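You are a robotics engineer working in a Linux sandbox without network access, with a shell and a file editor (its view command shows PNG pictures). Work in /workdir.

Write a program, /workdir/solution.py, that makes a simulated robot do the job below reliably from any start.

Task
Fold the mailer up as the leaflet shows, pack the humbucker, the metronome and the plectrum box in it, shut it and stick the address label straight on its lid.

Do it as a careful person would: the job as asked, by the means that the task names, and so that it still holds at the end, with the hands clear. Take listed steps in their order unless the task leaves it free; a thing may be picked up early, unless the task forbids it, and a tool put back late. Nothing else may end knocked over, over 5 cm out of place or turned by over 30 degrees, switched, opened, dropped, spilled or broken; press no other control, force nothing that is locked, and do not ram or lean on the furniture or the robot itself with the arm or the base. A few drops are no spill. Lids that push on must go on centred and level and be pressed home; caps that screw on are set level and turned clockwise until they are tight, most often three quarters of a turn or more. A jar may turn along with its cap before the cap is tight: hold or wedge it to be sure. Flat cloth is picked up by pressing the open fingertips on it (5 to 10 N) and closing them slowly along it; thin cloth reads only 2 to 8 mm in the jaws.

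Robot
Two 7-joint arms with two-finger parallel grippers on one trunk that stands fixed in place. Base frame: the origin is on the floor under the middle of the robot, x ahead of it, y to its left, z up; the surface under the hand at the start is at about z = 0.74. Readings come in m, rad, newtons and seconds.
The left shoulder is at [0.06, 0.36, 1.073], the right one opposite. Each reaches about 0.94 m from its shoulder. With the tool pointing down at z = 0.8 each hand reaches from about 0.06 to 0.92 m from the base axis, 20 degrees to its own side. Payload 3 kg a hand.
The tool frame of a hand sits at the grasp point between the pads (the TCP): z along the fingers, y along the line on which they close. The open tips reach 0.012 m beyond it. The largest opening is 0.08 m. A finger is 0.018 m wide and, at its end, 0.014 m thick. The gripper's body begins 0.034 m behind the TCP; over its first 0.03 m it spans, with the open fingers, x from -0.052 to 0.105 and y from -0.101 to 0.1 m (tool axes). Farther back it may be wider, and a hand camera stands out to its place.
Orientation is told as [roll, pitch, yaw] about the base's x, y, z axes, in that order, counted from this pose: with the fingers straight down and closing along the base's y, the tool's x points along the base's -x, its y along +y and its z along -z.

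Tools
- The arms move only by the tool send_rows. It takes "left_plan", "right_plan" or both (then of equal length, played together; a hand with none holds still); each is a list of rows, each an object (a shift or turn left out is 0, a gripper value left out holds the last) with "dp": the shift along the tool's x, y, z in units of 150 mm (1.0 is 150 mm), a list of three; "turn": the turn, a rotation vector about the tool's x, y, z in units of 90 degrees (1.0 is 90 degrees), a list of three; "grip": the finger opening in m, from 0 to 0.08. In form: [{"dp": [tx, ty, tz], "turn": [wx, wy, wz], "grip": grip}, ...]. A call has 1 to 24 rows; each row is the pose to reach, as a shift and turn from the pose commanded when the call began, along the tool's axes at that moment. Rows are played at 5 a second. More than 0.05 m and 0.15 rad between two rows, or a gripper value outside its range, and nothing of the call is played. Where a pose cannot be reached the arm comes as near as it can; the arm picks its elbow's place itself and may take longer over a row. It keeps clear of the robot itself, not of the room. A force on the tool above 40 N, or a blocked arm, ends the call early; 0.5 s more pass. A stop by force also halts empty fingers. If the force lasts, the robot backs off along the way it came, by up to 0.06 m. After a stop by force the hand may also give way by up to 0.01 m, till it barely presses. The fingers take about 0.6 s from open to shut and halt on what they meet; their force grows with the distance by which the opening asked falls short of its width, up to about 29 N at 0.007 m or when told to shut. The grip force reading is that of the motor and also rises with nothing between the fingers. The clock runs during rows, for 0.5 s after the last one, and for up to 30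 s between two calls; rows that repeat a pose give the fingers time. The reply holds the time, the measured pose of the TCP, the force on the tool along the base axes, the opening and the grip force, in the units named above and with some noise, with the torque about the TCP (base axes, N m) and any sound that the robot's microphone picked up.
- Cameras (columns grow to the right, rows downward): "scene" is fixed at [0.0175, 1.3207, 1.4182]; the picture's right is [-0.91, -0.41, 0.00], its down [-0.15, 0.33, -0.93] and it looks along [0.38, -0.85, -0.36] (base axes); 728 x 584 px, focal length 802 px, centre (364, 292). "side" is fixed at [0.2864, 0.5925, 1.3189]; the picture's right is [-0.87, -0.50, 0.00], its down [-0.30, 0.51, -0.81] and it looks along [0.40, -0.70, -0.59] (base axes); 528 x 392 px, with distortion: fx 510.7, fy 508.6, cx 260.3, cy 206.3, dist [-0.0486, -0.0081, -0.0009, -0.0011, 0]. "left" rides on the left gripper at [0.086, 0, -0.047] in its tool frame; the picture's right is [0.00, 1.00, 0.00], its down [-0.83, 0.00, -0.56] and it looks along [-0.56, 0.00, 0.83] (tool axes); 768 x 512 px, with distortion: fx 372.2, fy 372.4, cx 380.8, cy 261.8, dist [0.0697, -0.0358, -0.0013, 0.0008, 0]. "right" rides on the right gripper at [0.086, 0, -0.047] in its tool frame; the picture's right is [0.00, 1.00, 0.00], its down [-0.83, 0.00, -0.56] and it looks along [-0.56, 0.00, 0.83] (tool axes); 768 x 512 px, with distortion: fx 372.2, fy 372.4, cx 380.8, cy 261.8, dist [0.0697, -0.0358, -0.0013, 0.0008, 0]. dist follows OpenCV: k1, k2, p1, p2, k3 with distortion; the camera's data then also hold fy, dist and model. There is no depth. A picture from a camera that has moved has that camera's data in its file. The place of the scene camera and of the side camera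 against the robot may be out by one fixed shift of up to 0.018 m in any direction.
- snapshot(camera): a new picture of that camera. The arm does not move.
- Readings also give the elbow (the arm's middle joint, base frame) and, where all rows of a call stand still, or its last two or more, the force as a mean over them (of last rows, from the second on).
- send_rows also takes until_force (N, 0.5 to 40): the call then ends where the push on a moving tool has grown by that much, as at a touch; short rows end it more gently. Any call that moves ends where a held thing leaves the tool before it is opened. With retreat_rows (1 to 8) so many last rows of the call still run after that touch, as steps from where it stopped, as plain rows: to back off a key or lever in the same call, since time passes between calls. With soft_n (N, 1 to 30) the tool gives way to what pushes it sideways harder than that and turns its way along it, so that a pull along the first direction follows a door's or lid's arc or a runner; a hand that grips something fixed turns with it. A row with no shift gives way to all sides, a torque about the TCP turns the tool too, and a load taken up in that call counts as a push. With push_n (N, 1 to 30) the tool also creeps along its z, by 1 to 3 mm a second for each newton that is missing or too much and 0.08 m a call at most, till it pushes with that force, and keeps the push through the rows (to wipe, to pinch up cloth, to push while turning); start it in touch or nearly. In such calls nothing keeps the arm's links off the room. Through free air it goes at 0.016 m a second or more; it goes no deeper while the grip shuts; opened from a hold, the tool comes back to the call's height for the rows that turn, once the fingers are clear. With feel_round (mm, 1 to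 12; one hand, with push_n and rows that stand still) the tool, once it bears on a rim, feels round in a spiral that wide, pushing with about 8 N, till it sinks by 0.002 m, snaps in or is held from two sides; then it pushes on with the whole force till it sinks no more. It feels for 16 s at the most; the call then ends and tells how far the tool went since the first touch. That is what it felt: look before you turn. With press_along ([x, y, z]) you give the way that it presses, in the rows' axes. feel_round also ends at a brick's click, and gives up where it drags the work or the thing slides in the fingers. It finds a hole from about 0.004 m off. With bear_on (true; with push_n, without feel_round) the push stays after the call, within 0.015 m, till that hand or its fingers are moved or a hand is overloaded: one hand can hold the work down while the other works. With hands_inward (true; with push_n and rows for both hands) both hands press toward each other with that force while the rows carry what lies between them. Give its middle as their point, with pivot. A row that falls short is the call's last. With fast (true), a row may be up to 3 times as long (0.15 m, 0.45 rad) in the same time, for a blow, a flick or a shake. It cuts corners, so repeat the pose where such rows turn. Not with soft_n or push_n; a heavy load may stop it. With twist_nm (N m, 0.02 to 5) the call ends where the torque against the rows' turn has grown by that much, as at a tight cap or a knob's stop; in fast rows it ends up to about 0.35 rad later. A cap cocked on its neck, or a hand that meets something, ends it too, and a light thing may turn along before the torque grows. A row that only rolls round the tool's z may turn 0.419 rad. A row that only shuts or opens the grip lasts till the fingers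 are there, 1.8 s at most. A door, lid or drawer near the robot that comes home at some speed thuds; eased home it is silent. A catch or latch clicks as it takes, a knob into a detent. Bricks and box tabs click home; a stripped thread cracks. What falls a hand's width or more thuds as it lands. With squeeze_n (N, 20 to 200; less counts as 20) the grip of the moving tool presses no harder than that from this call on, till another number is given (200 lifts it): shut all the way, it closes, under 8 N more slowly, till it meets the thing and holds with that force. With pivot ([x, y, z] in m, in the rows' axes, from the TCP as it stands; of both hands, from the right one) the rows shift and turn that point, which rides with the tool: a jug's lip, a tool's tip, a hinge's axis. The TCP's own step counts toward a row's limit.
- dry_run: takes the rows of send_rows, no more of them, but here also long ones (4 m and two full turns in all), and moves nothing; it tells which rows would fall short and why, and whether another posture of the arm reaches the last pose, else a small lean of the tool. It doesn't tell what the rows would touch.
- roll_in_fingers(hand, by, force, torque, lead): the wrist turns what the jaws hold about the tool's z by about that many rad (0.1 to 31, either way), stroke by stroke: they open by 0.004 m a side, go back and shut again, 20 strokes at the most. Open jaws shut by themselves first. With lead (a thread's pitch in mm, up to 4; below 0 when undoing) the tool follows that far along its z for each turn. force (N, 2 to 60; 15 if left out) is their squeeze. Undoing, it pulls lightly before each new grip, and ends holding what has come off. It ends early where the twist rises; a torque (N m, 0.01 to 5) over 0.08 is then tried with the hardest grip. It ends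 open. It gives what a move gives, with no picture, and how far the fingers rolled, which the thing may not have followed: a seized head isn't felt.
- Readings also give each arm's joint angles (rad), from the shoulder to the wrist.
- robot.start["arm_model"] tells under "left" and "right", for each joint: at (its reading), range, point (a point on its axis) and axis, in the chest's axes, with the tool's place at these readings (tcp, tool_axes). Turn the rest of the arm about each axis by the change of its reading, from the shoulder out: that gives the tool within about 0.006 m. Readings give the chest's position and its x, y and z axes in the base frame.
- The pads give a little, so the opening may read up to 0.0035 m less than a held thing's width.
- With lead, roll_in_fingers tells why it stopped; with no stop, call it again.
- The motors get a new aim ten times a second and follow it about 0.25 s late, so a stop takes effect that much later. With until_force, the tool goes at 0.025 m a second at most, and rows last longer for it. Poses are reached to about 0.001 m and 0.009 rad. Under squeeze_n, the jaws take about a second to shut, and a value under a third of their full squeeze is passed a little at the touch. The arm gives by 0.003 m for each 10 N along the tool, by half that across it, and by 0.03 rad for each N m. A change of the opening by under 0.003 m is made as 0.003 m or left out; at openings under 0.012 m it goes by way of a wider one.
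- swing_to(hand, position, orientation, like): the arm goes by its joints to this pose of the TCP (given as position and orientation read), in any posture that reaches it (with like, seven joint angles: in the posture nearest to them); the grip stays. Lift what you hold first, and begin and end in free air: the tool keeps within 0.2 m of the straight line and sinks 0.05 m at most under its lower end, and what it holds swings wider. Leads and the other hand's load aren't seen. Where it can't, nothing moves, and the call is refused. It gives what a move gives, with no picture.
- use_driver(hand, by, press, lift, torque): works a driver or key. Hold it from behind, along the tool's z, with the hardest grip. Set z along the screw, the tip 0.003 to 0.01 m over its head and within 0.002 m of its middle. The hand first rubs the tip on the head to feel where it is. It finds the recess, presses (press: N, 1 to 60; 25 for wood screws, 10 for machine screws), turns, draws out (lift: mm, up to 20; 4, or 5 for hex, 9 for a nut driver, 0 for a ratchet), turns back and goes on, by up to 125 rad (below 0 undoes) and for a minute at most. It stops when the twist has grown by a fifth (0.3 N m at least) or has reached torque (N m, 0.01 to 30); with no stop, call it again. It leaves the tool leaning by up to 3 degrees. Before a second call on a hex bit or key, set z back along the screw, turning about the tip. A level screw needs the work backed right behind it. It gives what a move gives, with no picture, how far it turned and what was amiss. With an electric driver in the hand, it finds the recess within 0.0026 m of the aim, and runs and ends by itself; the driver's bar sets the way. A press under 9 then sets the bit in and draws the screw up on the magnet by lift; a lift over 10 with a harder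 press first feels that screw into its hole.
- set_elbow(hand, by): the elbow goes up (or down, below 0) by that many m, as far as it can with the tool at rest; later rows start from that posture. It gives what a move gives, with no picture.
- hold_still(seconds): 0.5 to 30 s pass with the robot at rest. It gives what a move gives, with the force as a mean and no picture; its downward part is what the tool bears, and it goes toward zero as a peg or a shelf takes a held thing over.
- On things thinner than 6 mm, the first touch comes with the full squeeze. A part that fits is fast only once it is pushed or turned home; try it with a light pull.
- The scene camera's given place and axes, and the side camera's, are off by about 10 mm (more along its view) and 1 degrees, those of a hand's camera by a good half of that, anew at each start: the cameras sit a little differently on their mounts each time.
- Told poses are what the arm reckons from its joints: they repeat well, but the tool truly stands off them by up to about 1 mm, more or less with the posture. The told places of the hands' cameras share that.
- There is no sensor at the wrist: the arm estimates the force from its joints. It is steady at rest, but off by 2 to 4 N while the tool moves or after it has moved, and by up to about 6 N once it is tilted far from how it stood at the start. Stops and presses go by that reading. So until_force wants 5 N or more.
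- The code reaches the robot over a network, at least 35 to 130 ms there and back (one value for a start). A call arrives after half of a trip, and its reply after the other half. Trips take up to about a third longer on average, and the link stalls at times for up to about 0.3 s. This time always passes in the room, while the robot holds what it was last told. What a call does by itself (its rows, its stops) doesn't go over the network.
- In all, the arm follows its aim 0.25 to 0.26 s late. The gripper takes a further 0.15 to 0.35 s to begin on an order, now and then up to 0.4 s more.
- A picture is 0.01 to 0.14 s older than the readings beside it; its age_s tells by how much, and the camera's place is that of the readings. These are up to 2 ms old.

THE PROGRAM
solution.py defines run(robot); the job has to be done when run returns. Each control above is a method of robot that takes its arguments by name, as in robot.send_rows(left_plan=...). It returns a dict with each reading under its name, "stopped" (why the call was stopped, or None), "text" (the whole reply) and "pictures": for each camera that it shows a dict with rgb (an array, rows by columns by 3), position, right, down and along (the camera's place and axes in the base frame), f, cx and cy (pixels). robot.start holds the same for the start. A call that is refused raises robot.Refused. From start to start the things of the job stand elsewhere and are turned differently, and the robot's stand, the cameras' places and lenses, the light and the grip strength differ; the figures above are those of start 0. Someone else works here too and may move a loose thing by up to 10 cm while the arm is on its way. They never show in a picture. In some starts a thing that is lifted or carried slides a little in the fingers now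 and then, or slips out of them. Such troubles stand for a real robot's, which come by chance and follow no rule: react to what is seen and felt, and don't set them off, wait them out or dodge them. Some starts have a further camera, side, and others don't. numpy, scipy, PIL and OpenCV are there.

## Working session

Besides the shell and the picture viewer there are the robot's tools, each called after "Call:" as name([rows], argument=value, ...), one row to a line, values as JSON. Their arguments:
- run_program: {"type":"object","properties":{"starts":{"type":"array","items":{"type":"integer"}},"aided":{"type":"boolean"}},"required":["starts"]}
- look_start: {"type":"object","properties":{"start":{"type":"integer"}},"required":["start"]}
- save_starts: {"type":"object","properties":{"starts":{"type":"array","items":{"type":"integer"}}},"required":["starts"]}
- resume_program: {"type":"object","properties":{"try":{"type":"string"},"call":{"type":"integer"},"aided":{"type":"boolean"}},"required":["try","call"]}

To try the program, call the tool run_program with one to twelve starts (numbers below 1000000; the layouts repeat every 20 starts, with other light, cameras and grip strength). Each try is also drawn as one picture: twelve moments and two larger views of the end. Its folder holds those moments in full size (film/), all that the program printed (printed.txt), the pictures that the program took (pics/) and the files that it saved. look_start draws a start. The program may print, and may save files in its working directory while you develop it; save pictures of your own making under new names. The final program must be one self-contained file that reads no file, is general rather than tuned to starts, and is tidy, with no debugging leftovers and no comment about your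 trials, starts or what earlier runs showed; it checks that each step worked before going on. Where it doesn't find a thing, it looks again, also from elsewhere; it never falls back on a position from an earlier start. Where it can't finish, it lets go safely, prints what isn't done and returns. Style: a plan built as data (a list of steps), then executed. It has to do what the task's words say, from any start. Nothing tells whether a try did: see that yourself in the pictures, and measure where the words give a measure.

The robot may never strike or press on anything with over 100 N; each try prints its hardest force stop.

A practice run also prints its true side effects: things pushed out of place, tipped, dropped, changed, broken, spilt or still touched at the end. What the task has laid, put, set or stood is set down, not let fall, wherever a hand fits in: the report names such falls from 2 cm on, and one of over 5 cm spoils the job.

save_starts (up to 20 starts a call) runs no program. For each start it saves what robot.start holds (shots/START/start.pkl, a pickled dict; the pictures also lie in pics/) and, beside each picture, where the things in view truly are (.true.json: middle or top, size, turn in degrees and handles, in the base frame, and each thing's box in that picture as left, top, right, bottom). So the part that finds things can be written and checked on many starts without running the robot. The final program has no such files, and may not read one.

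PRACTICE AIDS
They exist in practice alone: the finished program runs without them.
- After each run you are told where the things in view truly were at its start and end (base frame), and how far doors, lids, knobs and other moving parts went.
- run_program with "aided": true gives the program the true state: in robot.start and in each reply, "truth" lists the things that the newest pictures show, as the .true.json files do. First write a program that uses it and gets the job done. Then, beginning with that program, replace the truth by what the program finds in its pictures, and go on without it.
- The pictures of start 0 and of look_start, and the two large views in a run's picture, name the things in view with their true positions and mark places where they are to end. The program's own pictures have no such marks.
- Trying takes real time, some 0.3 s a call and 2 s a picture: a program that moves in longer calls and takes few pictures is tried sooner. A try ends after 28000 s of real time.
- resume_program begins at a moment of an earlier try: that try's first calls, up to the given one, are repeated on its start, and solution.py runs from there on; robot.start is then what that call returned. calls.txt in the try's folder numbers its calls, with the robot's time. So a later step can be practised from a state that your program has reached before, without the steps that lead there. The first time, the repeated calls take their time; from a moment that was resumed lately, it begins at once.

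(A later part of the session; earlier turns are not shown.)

View /tmp/m.png

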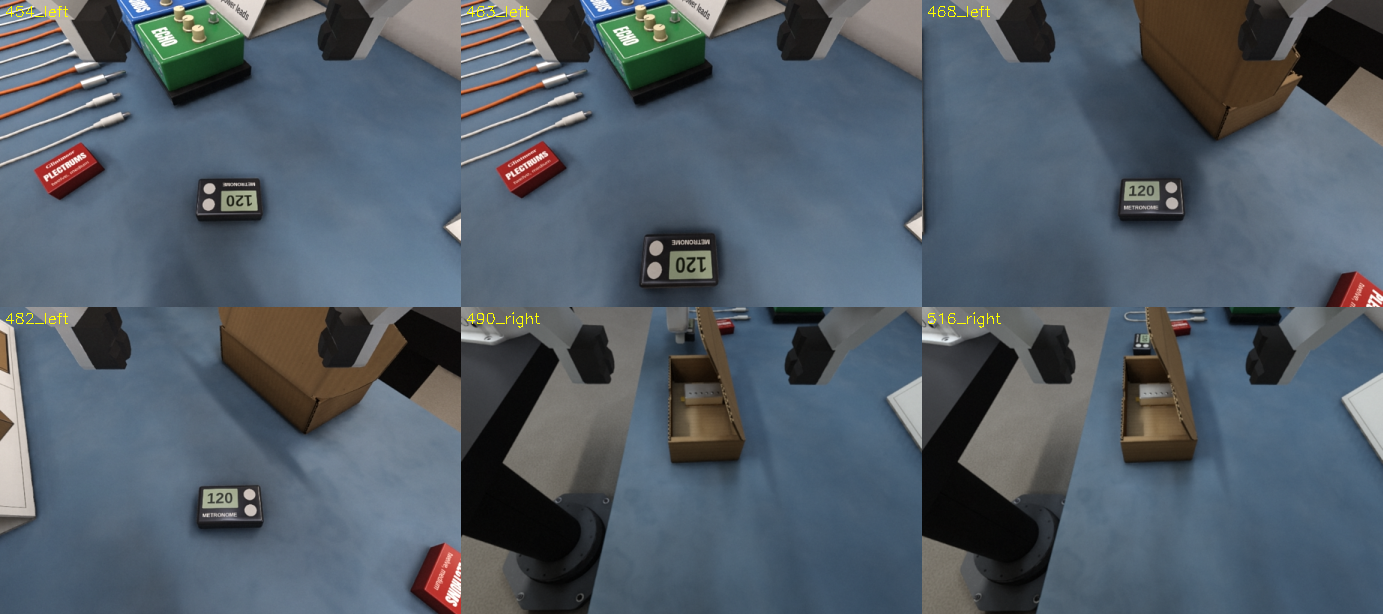

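```bash
cd /workdir; ls sim; grep -n -i "rest\b\|spring\|plast\|yield\|0\.585" sim/*.py | head -40; cat src/x_dev.py; cat src/x_exp.py; cat src/c_model.py
```

```text
k1.py
k10.py
k2.py
k3.py
k4.py
k5.py
k6.py
k7.py
k8.py
k9.py
kin.py
kp.py
lab.py
layouts.pkl
lsim.py
plan20.py
t0.py
t1.py
t10.py
t11.py
t12.py
t13.py
t14.py
t15.py
t16.py
t17.py
t18.py
t2.py
t3.py
t4.py
t5.py
t6.py
t7.py
t8.py
t9.py
whole.py
sim/k2.py:18:            q,e=kin.nearest('right',like,p,R)
sim/k4.py:19:        q,e=kin.nearest('right',like(path[0],posture),path[0].p/1000,path[0].R); m=9; w=9; E=0
sim/k6.py:19:        q,e=kin.nearest('right',like(path[0],posture),path[0].p/1000,path[0].R); m=9; w=9; E=0
sim/k7.py:20:        q,e=kin.nearest('right',like(path[0],posture),path[0].p/1000,path[0].R); m=9; w=9; E=0
sim/kin.py:35:def nearest(h,like,p,R):
sim/kp.py:17:        q,err=kin.nearest(h,like,*poses[0][:2]); Q,E=path(q,poses[1:],h); k=1 if h=='right' else -1
sim/lab.py:5:    R=lsim.Robot; rest={k:90 for k in PANELS}
sim/lab.py:7:        def __init__(s,*a,**k): R.__init__(s,*a,rest=rest,**k)
sim/lab.py:9:    job=Job(r); job.place=vec(*LAY[n]['mailer']); job.label=vec(*LAY[n]['address label']); job.angles=dict(rest); job.edge=EDGE[n]
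sim/lsim.py:70:    def __init__(s,pose=(0.53,0,-90),edge=0.41,items={},feeder=None,rest={},watch=True):
sim/lsim.py:74:        s.rest=np.array([float(rest.get(n,0)) for n in s.names]); s.peak=np.where(s.rest>0,s.rest/0.625+6.5,0)
sim/lsim.py:75:        d.qpos[s.q]=np.radians(s.rest)
sim/lsim.py:88:        s.rest=np.maximum(s.rest,0.52*(th-6.5))
sim/lsim.py:89:        tgt=0.625*(th-6.5); s.rest+=np.maximum(tgt-s.rest,0)*min(1,dt/3)
sim/lsim.py:90:        s.rest=np.minimum(s.rest,th+0.48*(s.peak-6.5)+6.5)
sim/lsim.py:92:        s.m.jnt_stiffness[s.j]=My/np.radians(back); s.m.qpos_spring[s.q]=np.radians(s.rest)
sim/lsim.py:96:            if n in s.latched: s.m.jnt_stiffness[s.j[k]]=8; s.m.qpos_spring[s.q[k]]=math.pi/2
sim/lsim.py:175:        q0=s.J[hand]; q,e=kin.nearest(hand,q0 if like is None else like,np.array(position),Rot.from_euler('xyz',orientation).as_matrix()@DOWN)
sim/lsim.py:180:        s.run(min(seconds,0.5)); rest=seconds-0.5
sim/lsim.py:181:        while rest>0: s.crease(min(rest,2)); s.run(0.03); rest-=2
sim/lsim.py:187:        return st,s.rest.copy(),s.peak.copy(),dict(s.cmd),dict(s.g),dict(s.gnow)
sim/lsim.py:189:        mujoco.mj_setState(s.m,s.d,x[0],mujoco.mjtState.mjSTATE_INTEGRATION); s.rest,s.peak,s.cmd,s.g,s.gnow=x[1].copy(),x[2].copy(),dict(x[3]),dict(x[4]),dict(x[5]); s.run(.03); s.start=s.reply()
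sim/t1.py:4:r=lsim.Robot((0.53,0,-90),edge=0.2,rest={'back wall':80,'front wall':88,'lid':5,'right front ear':85}); F=Frame(V(.53,0,.74),rz(-90))
sim/t10.py:5:    r=lsim.Robot((0.535,0.02,-90),edge=0.45,rest={'front wall':80,'back wall':bw,'lid':8,'left front ear':87,'left back ear':84},watch=False); F=Frame(V(.535,0.02,.74),rz(-90)); b=Bot(r)
sim/t11.py:8:        r=lsim.Robot((0.535,0.02,-90),edge=0.45,rest={'front wall':80,'back wall':75,'lid':8,'left front ear':87,'left back ear':84},watch=False); F=Frame(V(.535,0.02,.74),rz(-90)); b=Bot(r)
sim/t13.py:3:rest={'front wall':90,'back wall':89,'lid':0}
sim/t13.py:4:for n in('left','right'): rest.update({n+x:89.7 for x in(' front ear',' back ear',' outer wall',' wall top',' inner wall')})
sim/t13.py:6:if 'wings' not in sys.argv: rest.update({'left lid wing':86,'right lid wing':82})
sim/t13.py:7:r=lsim.Robot((0.535,Y,-90),edge=0.45,rest=rest,feeder=(0.66,-0.33,-109),items={'humbucker':(.75,.249,180),'metronome':(.75,.169,0),'plectrum box':(.737,.342,141)}); F=Frame(V(.535,Y,.74),rz(-90)); b=Bot(r); t0=time.time()
sim/t14.py:3:rest={'front wall':90,'back wall':89,'lid':6}
sim/t14.py:4:for n in('left','right'): rest.update({n+x:89.7 for x in(' front ear',' back ear',' outer wall',' wall top',' inner wall')})
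sim/t14.py:6:r=lsim.Robot((0.535,Y,-90),edge=0.45,rest=rest,feeder=(0.66,-0.33,-109),items={'humbucker':(.75,.249,180),'metronome':(.75,.169,0),'plectrum box':(.737,.342,141)}); F=Frame(V(.535,Y,.74),rz(-90)); b=Bot(r); t0=time.time()
sim/t15.py:6:    rest={'front wall':90,'back wall':89,'lid':lid,'tuck flap':tuck,'left lid wing':wings[0],'right lid wing':wings[1]}
sim/t15.py:7:    for n in('left','right'): rest.update({n+x:89.7 for x in(' front ear',' back ear',' outer wall',' wall top',' inner wall')})
sim/t15.py:9:    r=lsim.Robot((0.535+dv/1000,Y-du/1000,-90),edge=0.45,rest=rest,items={'humbucker':(.75,.249,180),'metronome':(.75,.169,0),'plectrum box':(.737,.342,141)}); F=Frame(V(.535,Y,.74),rz(-90)); b=Bot(r)
sim/t16.py:5:R=lsim.Robot; rest={k:90 for k in PANELS}; rest.update({'lid':7,'tuck flap':0,'left lid wing':0,'right lid wing':0,'floor':0})
sim/t16.py:7:    def __init__(s,*a,**k): R.__init__(s,*a,rest=rest,**k)
sim/t16.py:9:job=Job(r); job.place=vec(*LAY[n]['mailer']); job.label=vec(*LAY[n]['address label']); job.angles={k:v for k,v in rest.items() if v}; job.edge=EDGE[n]
sim/t17.py:4:R=lsim.Robot; rest={k:90 for k in PANELS}; rest.update({'lid':float(sys.argv[2]),'tuck flap':0,'left lid wing':83,'right lid wing':83,'floor':0})
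sim/t17.py:6:    def __init__(s,*a,**k): R.__init__(s,*a,rest=rest,**k)

# ================= development hooks
import pickle, time, os, traceback
np.set_printoptions(precision=1, suppress=True, linewidth=200)
CANDIDATES = [("063_start1", 10), ("063_start5", 5)]   # (folder, step)
RESUME = None
LAST = 99
TRUTH = {}; CALLS = [0]; LOG = []
_call = Arms.call
def call(self, control, **a):
    CALLS[0] += 1
    reply = _call(self, control, **a)
    for t in reply.get("truth") or []: TRUTH[t["name"]] = t
    note = reply["stopped"] or ""
    if "click" in reply["text"] or "thud" in reply["text"]: note += " " + re.search(r"heard.*", reply["text"]).group(0)
    if "out of reach" in reply["text"]: note += " " + " / ".join(l for l in reply["text"].split("\n") if "reach" in l)[:400]
    who = "/".join(f.name for f in traceback.extract_stack()[:-1] if f.name not in ("_run_module_as_main", "_run_code", "both", "go", "run", "carry_out", "guarded", "check", "<module>", "<lambda>"))[-60:]
    if note and "as much as" not in note: print(f"   [{CALLS[0]}] {who}: {note}")
    r = self.reading
    with open("trace.txt", "a") as f:
        f.write(f"{CALLS[0]} {control} {who} t={r['time']} " + " ".join(f"{h[0].upper()} p{vec(*r[h+'_position'])*1000} F{vec(*r[h+'_ft_force'])} w{r[h+'_gripper_width']*1000:.1f} q{np.round(r[h+'_joint angles'],2).tolist()}" for h in HANDS) + f" {note}\n")
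    return reply
Arms.call = call
def tp(name):
    t = TRUTH.get(name); return None if t is None else vec(t["centre"][0]*1000, t["centre"][1]*1000, t.get("yaw", 0))
short = lambda k: "".join(w[0] for w in k.split())
def report(job):
    if job.place is None: return
    m = tp("mailer"); s = f"   mailer {job.place}" + (f" err {job.place - m}" if m is not None else "")
    s += " " + " ".join(f"{short(k)}{v:.0f}/{TRUTH.get('mailer ' + k, {}).get('now', float('nan')):.0f}" for k, v in job.angles.items())
    print(s + " | " + " ".join(f"{short(k[7:])}/{t['now']:.0f}" for k, t in TRUTH.items() if k[:7] == "mailer " and k[7:] not in job.angles and t.get("now", 0) > 3))
def report_items(job):
    print("   " + " ".join(f"{k[:4]} {p} true {tp(k)}" for k, p in [*job.items.items(), ("address label", job.label)]))
_label_in_hand = label_in_hand
def label_in_hand(job, spot):
    try: out = _label_in_hand(job, spot); print("   label in hand", out, "meant", vec(spot.x, spot.y, spot.yaw)); return out
    finally: print("   true label", {k: v for k, v in TRUTH.get("address label", {}).items() if k in ("centre", "yaw", "tilt", "foot_top_z")})
_find_label_on_lid = find_label_on_lid
def find_label_on_lid(job):
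    out = _find_label_on_lid(job); print("   label on lid", out, {k: v for k, v in TRUTH.get("address label", {}).items() if k in ("centre", "yaw", "tilt", "foot_top_z")}); return out
_fit_mailer = fit_mailer
def fit_mailer(*a):
    out = _fit_mailer(*a); print(f"   share {out[2]:.2f}") if out[2] < .86 else 0; return out
_carry_out = carry_out
def carry_out(job, step):
    i = next(i for i, s in enumerate(PLAN) if s is step)
    if RESUME and i < RESUME[1] or i > LAST: return i <= LAST
    if RESUME and i == RESUME[1]:
        state, CALLS[0] = pickle.load(open(f"/workdir/runs/{RESUME[0]}/state{i}.pkl", "rb"))
        for k, v in state.items():
            if k == "cameras": v = {h: Camera.__new__(Camera) for h in v}; [v[h].__dict__.update(state[k][h]) for h in v]
            if k in ("room", "bulky") and v is not None: v = Room(v)
            setattr(job, k, v)
        CALLS[0] += 1
    state = {k: v for k, v in job.__dict__.items() if k != "arms"}
    state.update(cameras={h: c.__dict__ for h, c in job.cameras.items()}, room=job.room and job.room.blocked, bulky=job.bulky and job.bulky.blocked)
    pickle.dump((state, CALLS[0]), open(f"state{i}.pkl", "wb"))
    print(f"== {i} {step.aim} (call {CALLS[0]}, t {job.arms.reading['time']:.0f})")
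    try:
        return _carry_out(job, step)
    finally:
        report(job)
        if step.action in (survey, make_room, pack, stick_label, press_label): report_items(job)
        if step.action is survey: print("   edge", job.edge, job.sites, [c.error for c in job.cameras.values()])
_run = run
def run(robot):
    global RESUME
    if robot.start["time"] > 1:
        def off(c):
            n = pickle.load(open(f"/workdir/runs/{c[0]}/state{c[1]}.pkl", "rb"))[1]
            line = next(l for l in open(f"/workdir/runs/{c[0]}/trace.txt") if l.startswith(f"{n} "))
            return abs(float(re.search(r"t=([\d.]+)", line).group(1)) - robot.start["time"])
        RESUME = min(CANDIDATES, key=off); print("resuming", RESUME, off(RESUME))
        model = pickle.load(open("/workdir/shots/1/start.pkl", "rb"))["arm_model"]
        fresh = robot.hold_still(seconds=0.5); robot.start.update(fresh, arm_model=model)
    try: _run(robot)
    except Exception: print(traceback.format_exc())
    print(" " * 3000)

# ================= label experiment on the feeder
def lab(job, tag, snap=True):
    a = job.arms
    if snap: a.call("snapshot", camera="right")
    f = Frame(*job.label); t = TRUTH.get("address label", {})
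    print(f"[{CALLS[0]}] {tag:10s} p{f.local(a.pose('right').p)} aim{f.local(a.aim['right'].p)} F{a.force('right') @ f.axes} w{a.opening('right'):.1f}" + (f" true {f.local(vec(*t['centre'])*1000)} yaw {t.get('yaw')-f.yaw:.1f} tilt {t.get('tilt')} {t.get('foot_top_z')}" if snap and t else ""))
def run(robot):
    global TOP
    job = Job(robot); arms = job.arms
    try:
        survey(job); print("seen", sight_label(job), job.label, tp("address label"))
        feeder = Frame(*job.label); go = Arms.go; snap = [False]
        def logged(self, hand, *poses, **k):
            try: return go(self, hand, *poses, **k)
            finally: lab(job, traceback.extract_stack()[-2].name, snap[0])
        Arms.go = logged
        peel_label(job); snap[0] = True
        TOP = FEEDER_TOP - 0.5
        lay_label(job, Frame(*feeder.point(0, 72, 0)[:2], feeder.yaw))
    except Exception: print(traceback.format_exc())
    print(" " * 3000)
# ---------------------------------------------------------------- the things of the job

CARD = 2.8                      # thickness of the card
HINGE = CARD / 2                # height of the creases in the flat blank
TOP = 55.6                      # height of the folded box
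# For each item: its size (the fingers close across its width), the colour that tells it, how far that colour
# spreads round its middle, and the block that shows against the table (the humbucker's sides mirror the table).
Item = namedtuple("Item", "length width colour mark shown")
ITEMS = {
    "humbucker": Item(84, 38, "silver", (36, 8), (68.5, 37, 17, 18)),
    "metronome": Item(40, 64, "green", (8, 8), (39, 62.5, 0, 16)),
    "plectrum box": Item(38, 50, "red", (30, 42), (38, 50, 0, 17)),
}
LABEL = (80, 60)
FEEDER_TOP = 76.0


def oblong(u0, u1, v0, v1):
    return [(u0, v0), (u1, v0), (u1, v1), (u0, v1)]


def prism(outline, z0, z1):
    return np.array([(u, v, z) for z in (z0, z1) for u, v in outline], float)


def mailer_panels():
    """For each panel of the blank: its parent, a point on its crease, the crease's axis, its corners."""
    tuck = [(82, 204.1)] + [tuple((60, 228.3) + 22 * unit(a)) for a in range(0, 91, 15)]
    ear = [(95, 55), (138, 55), (142.2, 59), (142.2, 86.9), (117.5, 101.3), (95, 102.6)]
    wing = [(87, 106), (97, 110), (107, 116.5), (117.5, 128), (124.5, 139), (130, 150), (130, 182.2), (87, 197.5)]
    panels = {
        "floor": (None, (0, 51.5), (-1, 0), oblong(-98.3, 98.3, -51.5, 51.5)),
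        "front wall": ("floor", (0, -51.5), (-1, 0), oblong(-95, 95, -104.5, -51.5)),
        "back wall": ("floor", (0, 51.5), (1, 0), oblong(-95, 95, 51.5, 104.4)),
        "lid": ("back wall", (0, 104.4), (1, 0), oblong(-87, 87, 104.4, 204.1)),
        "tuck flap": ("lid", (0, 204.1), (1, 0), tuck + [(-u, v) for u, v in tuck]),
    }
    for side, hand in zip((-1, 1), HANDS):
        for name, parent, crease, outline in (
                ("front ear", "front wall", 95, [(u, -v) for u, v in ear]),
                ("back ear", "back wall", 95, ear),
                ("lid wing", "lid", 87, wing),
                ("outer wall", "floor", 98.3, oblong(98.3, 151.1, -52.8, 52.8)),
                ("wall top", hand + " outer wall", 151.1, oblong(151.1, 158, -48.7, 48.7)),
                ("inner wall", hand + " wall top", 158, [(158, -48.7), (209, -45.4), (209, 45.4), (158, 48.7)])):
            panels[f"{hand} {name}"] = (parent, (side * crease, 0), (0, -side), [(side * u, v) for u, v in outline])
    return {name: (parent, vec(*point, HINGE), vec(*axis, 0), prism(outline, 0, CARD))
            for name, (parent, point, axis, outline) in panels.items()}


PANELS = mailer_panels()
SPRINGY = ("floor", "front wall", "back wall", "lid", "tuck flap", "left lid wing", "right lid wing")


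def folded(angles):
    """The mailer's panels as solids in its own frame, with its creases at these angles."""
    moves, solids = {None: (np.eye(3), np.zeros(3))}, []
    for name, (parent, point, axis, corners) in PANELS.items():
        R, shift = moves[parent]
        Q = turn(axis, angles.get(name, 0))
        R, shift = moves[name] = R @ Q, shift + R @ (point - Q @ point)
        solids.append(corners @ R.T + shift)
    return solids


def block(length, width, z0, z1):
    return prism(oblong(-length / 2, length / 2, -width / 2, width / 2), z0, z1)


def morph(mask, operation, size):
    return cv2.morphologyEx(np.uint8(mask), operation, np.ones((size, size), np.uint8)) > 0


def fringe(solids, margin, z=0, count=40):
    """Points at height z round the solids' footprint, that far outside it (inside, below 0)."""
    canvas = np.zeros((800, 800), np.uint8)
    for solid in solids:
        cv2.fillConvexPoly(canvas, cv2.convexHull(np.int32(solid[:, :2] + 400.5)), 1)
    canvas = np.uint8(morph(canvas, cv2.MORPH_CLOSE, 7))
    disc = cv2.getStructuringElement(cv2.MORPH_ELLIPSE, (2 * abs(margin) + 1,) * 2)
    canvas = (cv2.dilate if margin > 0 else cv2.erode)(canvas, disc)
    line = max(cv2.findContours(canvas, cv2.RETR_EXTERNAL, cv2.CHAIN_APPROX_NONE)[0], key=len)[:, 0] - 400
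    return np.insert(line[np.linspace(0, len(line), count, endpoint=False).astype(int)] * 1.0, 2, z, 1)


def placed(points, x, y, yaw):
    return points @ spin(yaw).T + (x, y, TABLE_Z)


def mailer_at(place, angles):
    return [placed(solid, *place) for solid in folded(angles)]


FEEDER = prism(oblong(-62, 62, -8, 112), 0, FEEDER_TOP)           # in the frame of the label that it holds out
HAND = fringe([block(64, 202, 0, 0), prism(oblong(-52, 105, -20, 20), 0, 0)], 1, count=60)   # seen from above
```

```bash
cd /workdir; cat src/a_geometry.py; cat sim/t18.py; cat dev/ed.py; cat src/i_label.py; grep -h "^   mailer" runs/091_start*/printed.txt | grep -o " l[0-9-]*/" | sort | uniq -c
```

```text
"""Fold a roll-end mailer, pack three things in it, shut it and label it.

Lengths are in mm and angles in degrees, except where they go to or come from the robot.
The mailer's frame has its origin under the middle of its floor: u runs along the front wall
(to the right, seen from the front), v towards the lid and z up.
"""
import itertools
import math
import re
from collections import namedtuple
from contextlib import contextmanager, suppress
from functools import partial

import cv2
import numpy as np
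from scipy.optimize import least_squares
from scipy.sparse import csr_matrix
from scipy.sparse.csgraph import dijkstra
from scipy.spatial import cKDTree
from scipy.spatial.transform import Rotation

HANDS = ("left", "right")
TABLE_Z = 740.0
TIP = 12.0                      # how far the fingertips reach beyond the TCP
DOWN = np.diag([-1.0, 1.0, -1.0])

Pose = namedtuple("Pose", "p R grip", defaults=(None,))


class Trouble(Exception):
    """A step did not go as it should."""


# ---------------------------------------------------------------- geometry

def vec(*values):
    return np.array(values, float)


def unit(angle):
    return vec(math.cos(math.radians(angle)), math.sin(math.radians(angle)))


def bearing(d):
    return math.degrees(math.atan2(d[1], d[0]))


def wrap(angle, period=360):
    return (angle + period / 2) % period - period / 2


def turn(axis, angle=1.0):
    """Rotation by angle about axis, whose length scales the angle."""
    return cv2.Rodrigues(np.asarray(axis, float) * math.radians(angle))[0]


def spin(angle):
    return turn((0, 0, 1), angle)


def rotvec(R):
    return Rotation.from_matrix(R).as_rotvec()


def blend(table, x):
    """Interpolate the columns of a table at the value x of its first one."""
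    table = np.array(table, float)
    return [np.interp(x, table[:, 0], column) for column in table[:, 1:].T]


def swivel(pose, centre, axis, angle):
    Q = turn(axis, angle)
    return Pose(centre + Q @ (pose.p - centre), Q @ pose.R, pose.grip)


def raised(pose, height):
    return pose._replace(p=pose.p + vec(0, 0, height))


class Frame:
    """A place on the table. With side -1 it is mirrored: u then counts to the left."""

    def __init__(self, x, y, yaw, side=1):
        self.x, self.y, self.yaw, self.side = x, y, yaw, side
        self.origin, self.axes = vec(x, y, TABLE_Z), spin(yaw)
        self.hand, self.other = HANDS[::-side]

    def seen_from(self, side):
        return Frame(self.x, self.y, self.yaw, side)

    def point(self, u, v, z):
        return self.origin + self.axes @ vec(self.side * u, v, z)

    def local(self, p):
        return (np.asarray(p) - self.origin) @ self.axes * (self.side, 1, 1)

    def at(self, point, camera, lean=0, to=0, x=0, y=0, back=0, grip=None):
        """The pose that puts a point of the fingertips' plane (x, y in the tool) on point.

        The camera's side of the hand faces the bearing camera, the hand leans by lean towards
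        the bearing to, and it is drawn back along its fingers by back.
        """
        if self.side < 0:
            camera, to = 180 - camera, 180 - to
        R = self.axes @ turn((*unit(to + 90), 0), lean) @ spin(camera + 180) @ DOWN
        return Pose(self.point(*point) - R @ vec(x, self.side * y, TIP + back), R, grip)


def robot_frame(side):
    """The robot's own place, as a frame: u counts out to that side and v ahead."""
    return Frame(0, 0, -90, side)

"""packing onward in the replica from a folded empty box"""
import sys; exec(open('/workdir/sim/whole.py').read().split("if __name__")[0])
n=int(sys.argv[1]); X=max(510,EDGE[n]+70); LAY[n]=dict(LAY[n],mailer=(X,60,-90),**{k:(X-60+dx,340,yaw) for k,dx,yaw in zip(ITEMS,(0,100,190),(60,20,-30))})
R=lsim.Robot; rest={k:90 for k in PANELS}; rest.update({'lid':6,'tuck flap':0,'left lid wing':0,'right lid wing':0,'floor':0})
class Closed(R):
    def __init__(s,*a,**k): R.__init__(s,*a,rest=rest,**k)
lsim.Robot=Closed; world(n); lsim.Robot=R
job=Job(r); survey(job); job.sites['packing']=vec(X,60,-90); job.angles={k:v for k,v in rest.items() if v}; job.locked=set(side_wall('left')+side_wall('right'))
for side in(-1,1): job.arms.swing(job.box(side).hand,station(job.box(side)))
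for i in range(9,int(sys.argv[2])+1):
    play(job,i,i); B=Frame(*true('mailer')); print('     in box',*[np.r_[B.local(np.r_[true(k)[:2],0])[:2],wrap(true(k)[2]-B.yaw-90,180)] for k in ITEMS])
def sub(f,a,b,n=1):
    p=f'/workdir/src/{f}.py'; s=open(p).read(); assert s.count(a)>=1,(f,a); open(p,'w').write(s.replace(a,b) if n==0 else s.replace(a,b,n))
def between(f,a,b,new):
    p=f'/workdir/src/{f}.py'; s=open(p).read(); i=s.index(a); j=s.index(b,i+1) if b else len(s); open(p,'w').write(s[:i]+new+s[j:])
# ---------------------------------------------------------------- the label

GRIPPED = -31                   # where along the label's free edge the fingers take it
STICK_AT = (17, -2)             # where the label is laid on the lid


def on_label(label, bend, angle, grip=0, gap=0, back=0, pitch=None):
    """The lower pad under the label's free part, which rises at that angle from its bend (v, z).

    The hand also leans in sideways, which keeps the wrist away from the shoulder.
    """
    edge = (GRIPPED, *(bend + 20 * unit(180 - angle) - (gap, 0)))
    pose = label.at(edge, 0, 90 - (pitch or angle), -90, y=grip / 2, back=back - 14.5, grip=grip)
    return swivel(pose, label.point(*edge), pose.R[:, 1], 30)


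def beside_feeder(feeder, height, grip):
    pose = on_label(feeder, (0, height), 90, grip)
    return pose._replace(p=vec(max(pose.p[0], 500), pose.p[1] + 60, pose.p[2]))


def sight_label(job):
    """Tells whether the feeder holds the label out."""
    job.arms.swing("right", beside_feeder(Frame(*job.label), 170, 80), "lean in")
    for height, reach in ((170, 130), (270, 200)):
        job.arms.go("right", beside_feeder(Frame(*job.label), height, 80))
        job.arms.wait(0.5)
        place = find_feeder([job.view("right")], job.label, (reach, reach, 45))
        if place is not None:
            job.label = place
            return True
    return False


def peel_label(job):
    """Bend the label's free part up with one pad, pinch it, and roll the label off the feeder."""
    arms, feeder = job.arms, Frame(*job.label)

    def bent(angle, grip=80, gap=0, back=0):    # any steeper than 69, and the open upper finger would meet the feeder
        return on_label(feeder, (-10.7, FEEDER_TOP - 0.5), angle, grip, gap, back, max(angle, 69))

    arms.go("right", beside_feeder(feeder, 130, 80), bent(-20, 80, 5, 35), bent(-20, 80, 5))
    arms.go("right", *map(bent, np.linspace(0, 69, 10)), step=4)
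    arms.go("right", *[bent(np.interp(grip, (20, 50), (90, 69)), grip) for grip in (*range(74, 13, -5), 14, 14)])
    with suppress(Trouble):     # the closing pads may ride up the label for a moment; they hold it all the same
        arms.go("right", *[bent(90, 0)] * 5)
    rolled = [swivel(bent(90, 0), feeder.point(-13, 0, FEEDER_TOP), feeder.axes[:, 1], angle) for angle in range(2, 22, 2)]
    arms.go("right", *rolled, raised(rolled[-1], 8), step=2.5)
    arms.go("right", on_label(feeder, (15, FEEDER_TOP + 50), 90), step=5)
    arms.go("right", beside_feeder(feeder, 170, 0))


def label_in_hand(job, spot):
    """The place of the label whose far part the right hand holds flat on the lid, or None."""
    job.arms.wait(0.5)
    solid = prism(oblong(-40, 40, -10, 30), TOP, TOP + 0.5)
    place, share = fit([job.view("right")], lambda place: [placed(solid, *place)], (spot.x, spot.y, spot.yaw),
                       (10, 10, 15), "white", "not white", (45, 24, 12, 6, 4))
    return place if share > 0.3 else None


def lay_label(job, spot):
    """Lay the label's far part on the lid and, still pinching it, tack it on with the rear fingertip.

    That finger then holds it down farther back while the front one is drawn off its glue.
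    """
    arms = job.arms

    def laying(slope, pitch, grip, up):
        return raised(on_label(spot, (30, TOP + 1) + 40 * unit(180 - slope), pitch, grip), up)

    def tack(grip):
        arms.go("right", laying(0, 106, grip, 5), step=3)
        if not arms.go("right", laying(0, 106, grip, -14), step=2, until_force=10):
            raise Trouble("the lid is not under the label")
        arms.go("right", *[raised(arms.aim["right"], -2)] * 2)

    arms.go("right", laying(45, 90, 0, 90))
    arms.go("right", laying(45, 45, 0, 25), *[laying(slope, 90 - slope, 0, 2) for slope in range(45, -1, -5)], step=6)
    if label_in_hand(job, spot) is None:
        raise Trouble("the label is not in the fingers")
    for _ in range(3):
        tack(0)
        arms.go("right", *[laying(0, 90, grip, 1.5) for grip in (0, 0, 14, 20, 20)], step=3)
        place = label_in_hand(job, spot)
        if place is None or abs(place[2] - spot.yaw) < 3.5:
            break
        arms.go("right", *[laying(0, 90, 0, 3)] * 5)      # the pads turn a label that has not stuck straight again
    tack(20)
    held = arms.aim["right"]
    arms.go("right", *[Pose(held.p + held.R[:, 1] * (grip - 20) / 2, held.R, grip) for grip in range(20, 64, 4)])
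    arms.go("right", raised(arms.aim["right"], 20), step=4)
    arms.go("right", raised(arms.aim["right"], 110))


def find_label_on_lid(job):
    views = job.views_from({"right": in_box(job.box(), 17, 20, 210, 80)})
    return find_label(views, job.place, (60, 30, 45), TOP)


def press_label(job):
    """Dab the whole label down with the shut fingertips, and see that it lies straight."""
    arms, place = job.arms, find_label_on_lid(job)
    if place is None:
        raise Trouble("the label is not on the lid")
    label = Frame(*place)
    arms.go("right", in_box(label, 0, 20, TOP + 60, 0))
    for v in (20, 0, -20):
        for u in (0, -26, 26):
            arms.go("right", in_box(label, u, v, TOP + 12), in_box(label, u, v, TOP + 2))
            arms.go("right", in_box(label, u, v, TOP - 5), step=2, until_force=9)
            arms.go("right", in_box(label, u, v, TOP + 12))
    place = find_label_on_lid(job)
    job.labelled = place is not None and abs(wrap(place[2] - job.place[2], 180)) < 5
    arms.go("right", station(job.box()))


def stick_label(job):
    """A label that is no longer on the feeder may cling to a finger: then it is pinched again."""
    if sight_label(job):
        peel_label(job)
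    else:
        job.arms.grip("right", 0)
    job.glance("left")
    box = job.box()
    job.arms.travel("left", job.box(-1).at((380, 0, 280), 0, grip=80))
    lay_label(job, Frame(*box.point(*STICK_AT, 0)[:2], box.yaw))
    job.arms.travel("right", station(box))


      1  l10/
      1  l25/
      2  l3/
     20  l4/
     53  l5/
     36  l6/
      3  l7/
      8  l8/
      2  l84/
      2  l85/
      3  l87/
      5  l88/
      8  l89/
     14  l9/
     10  l90/
      3  l91/
```

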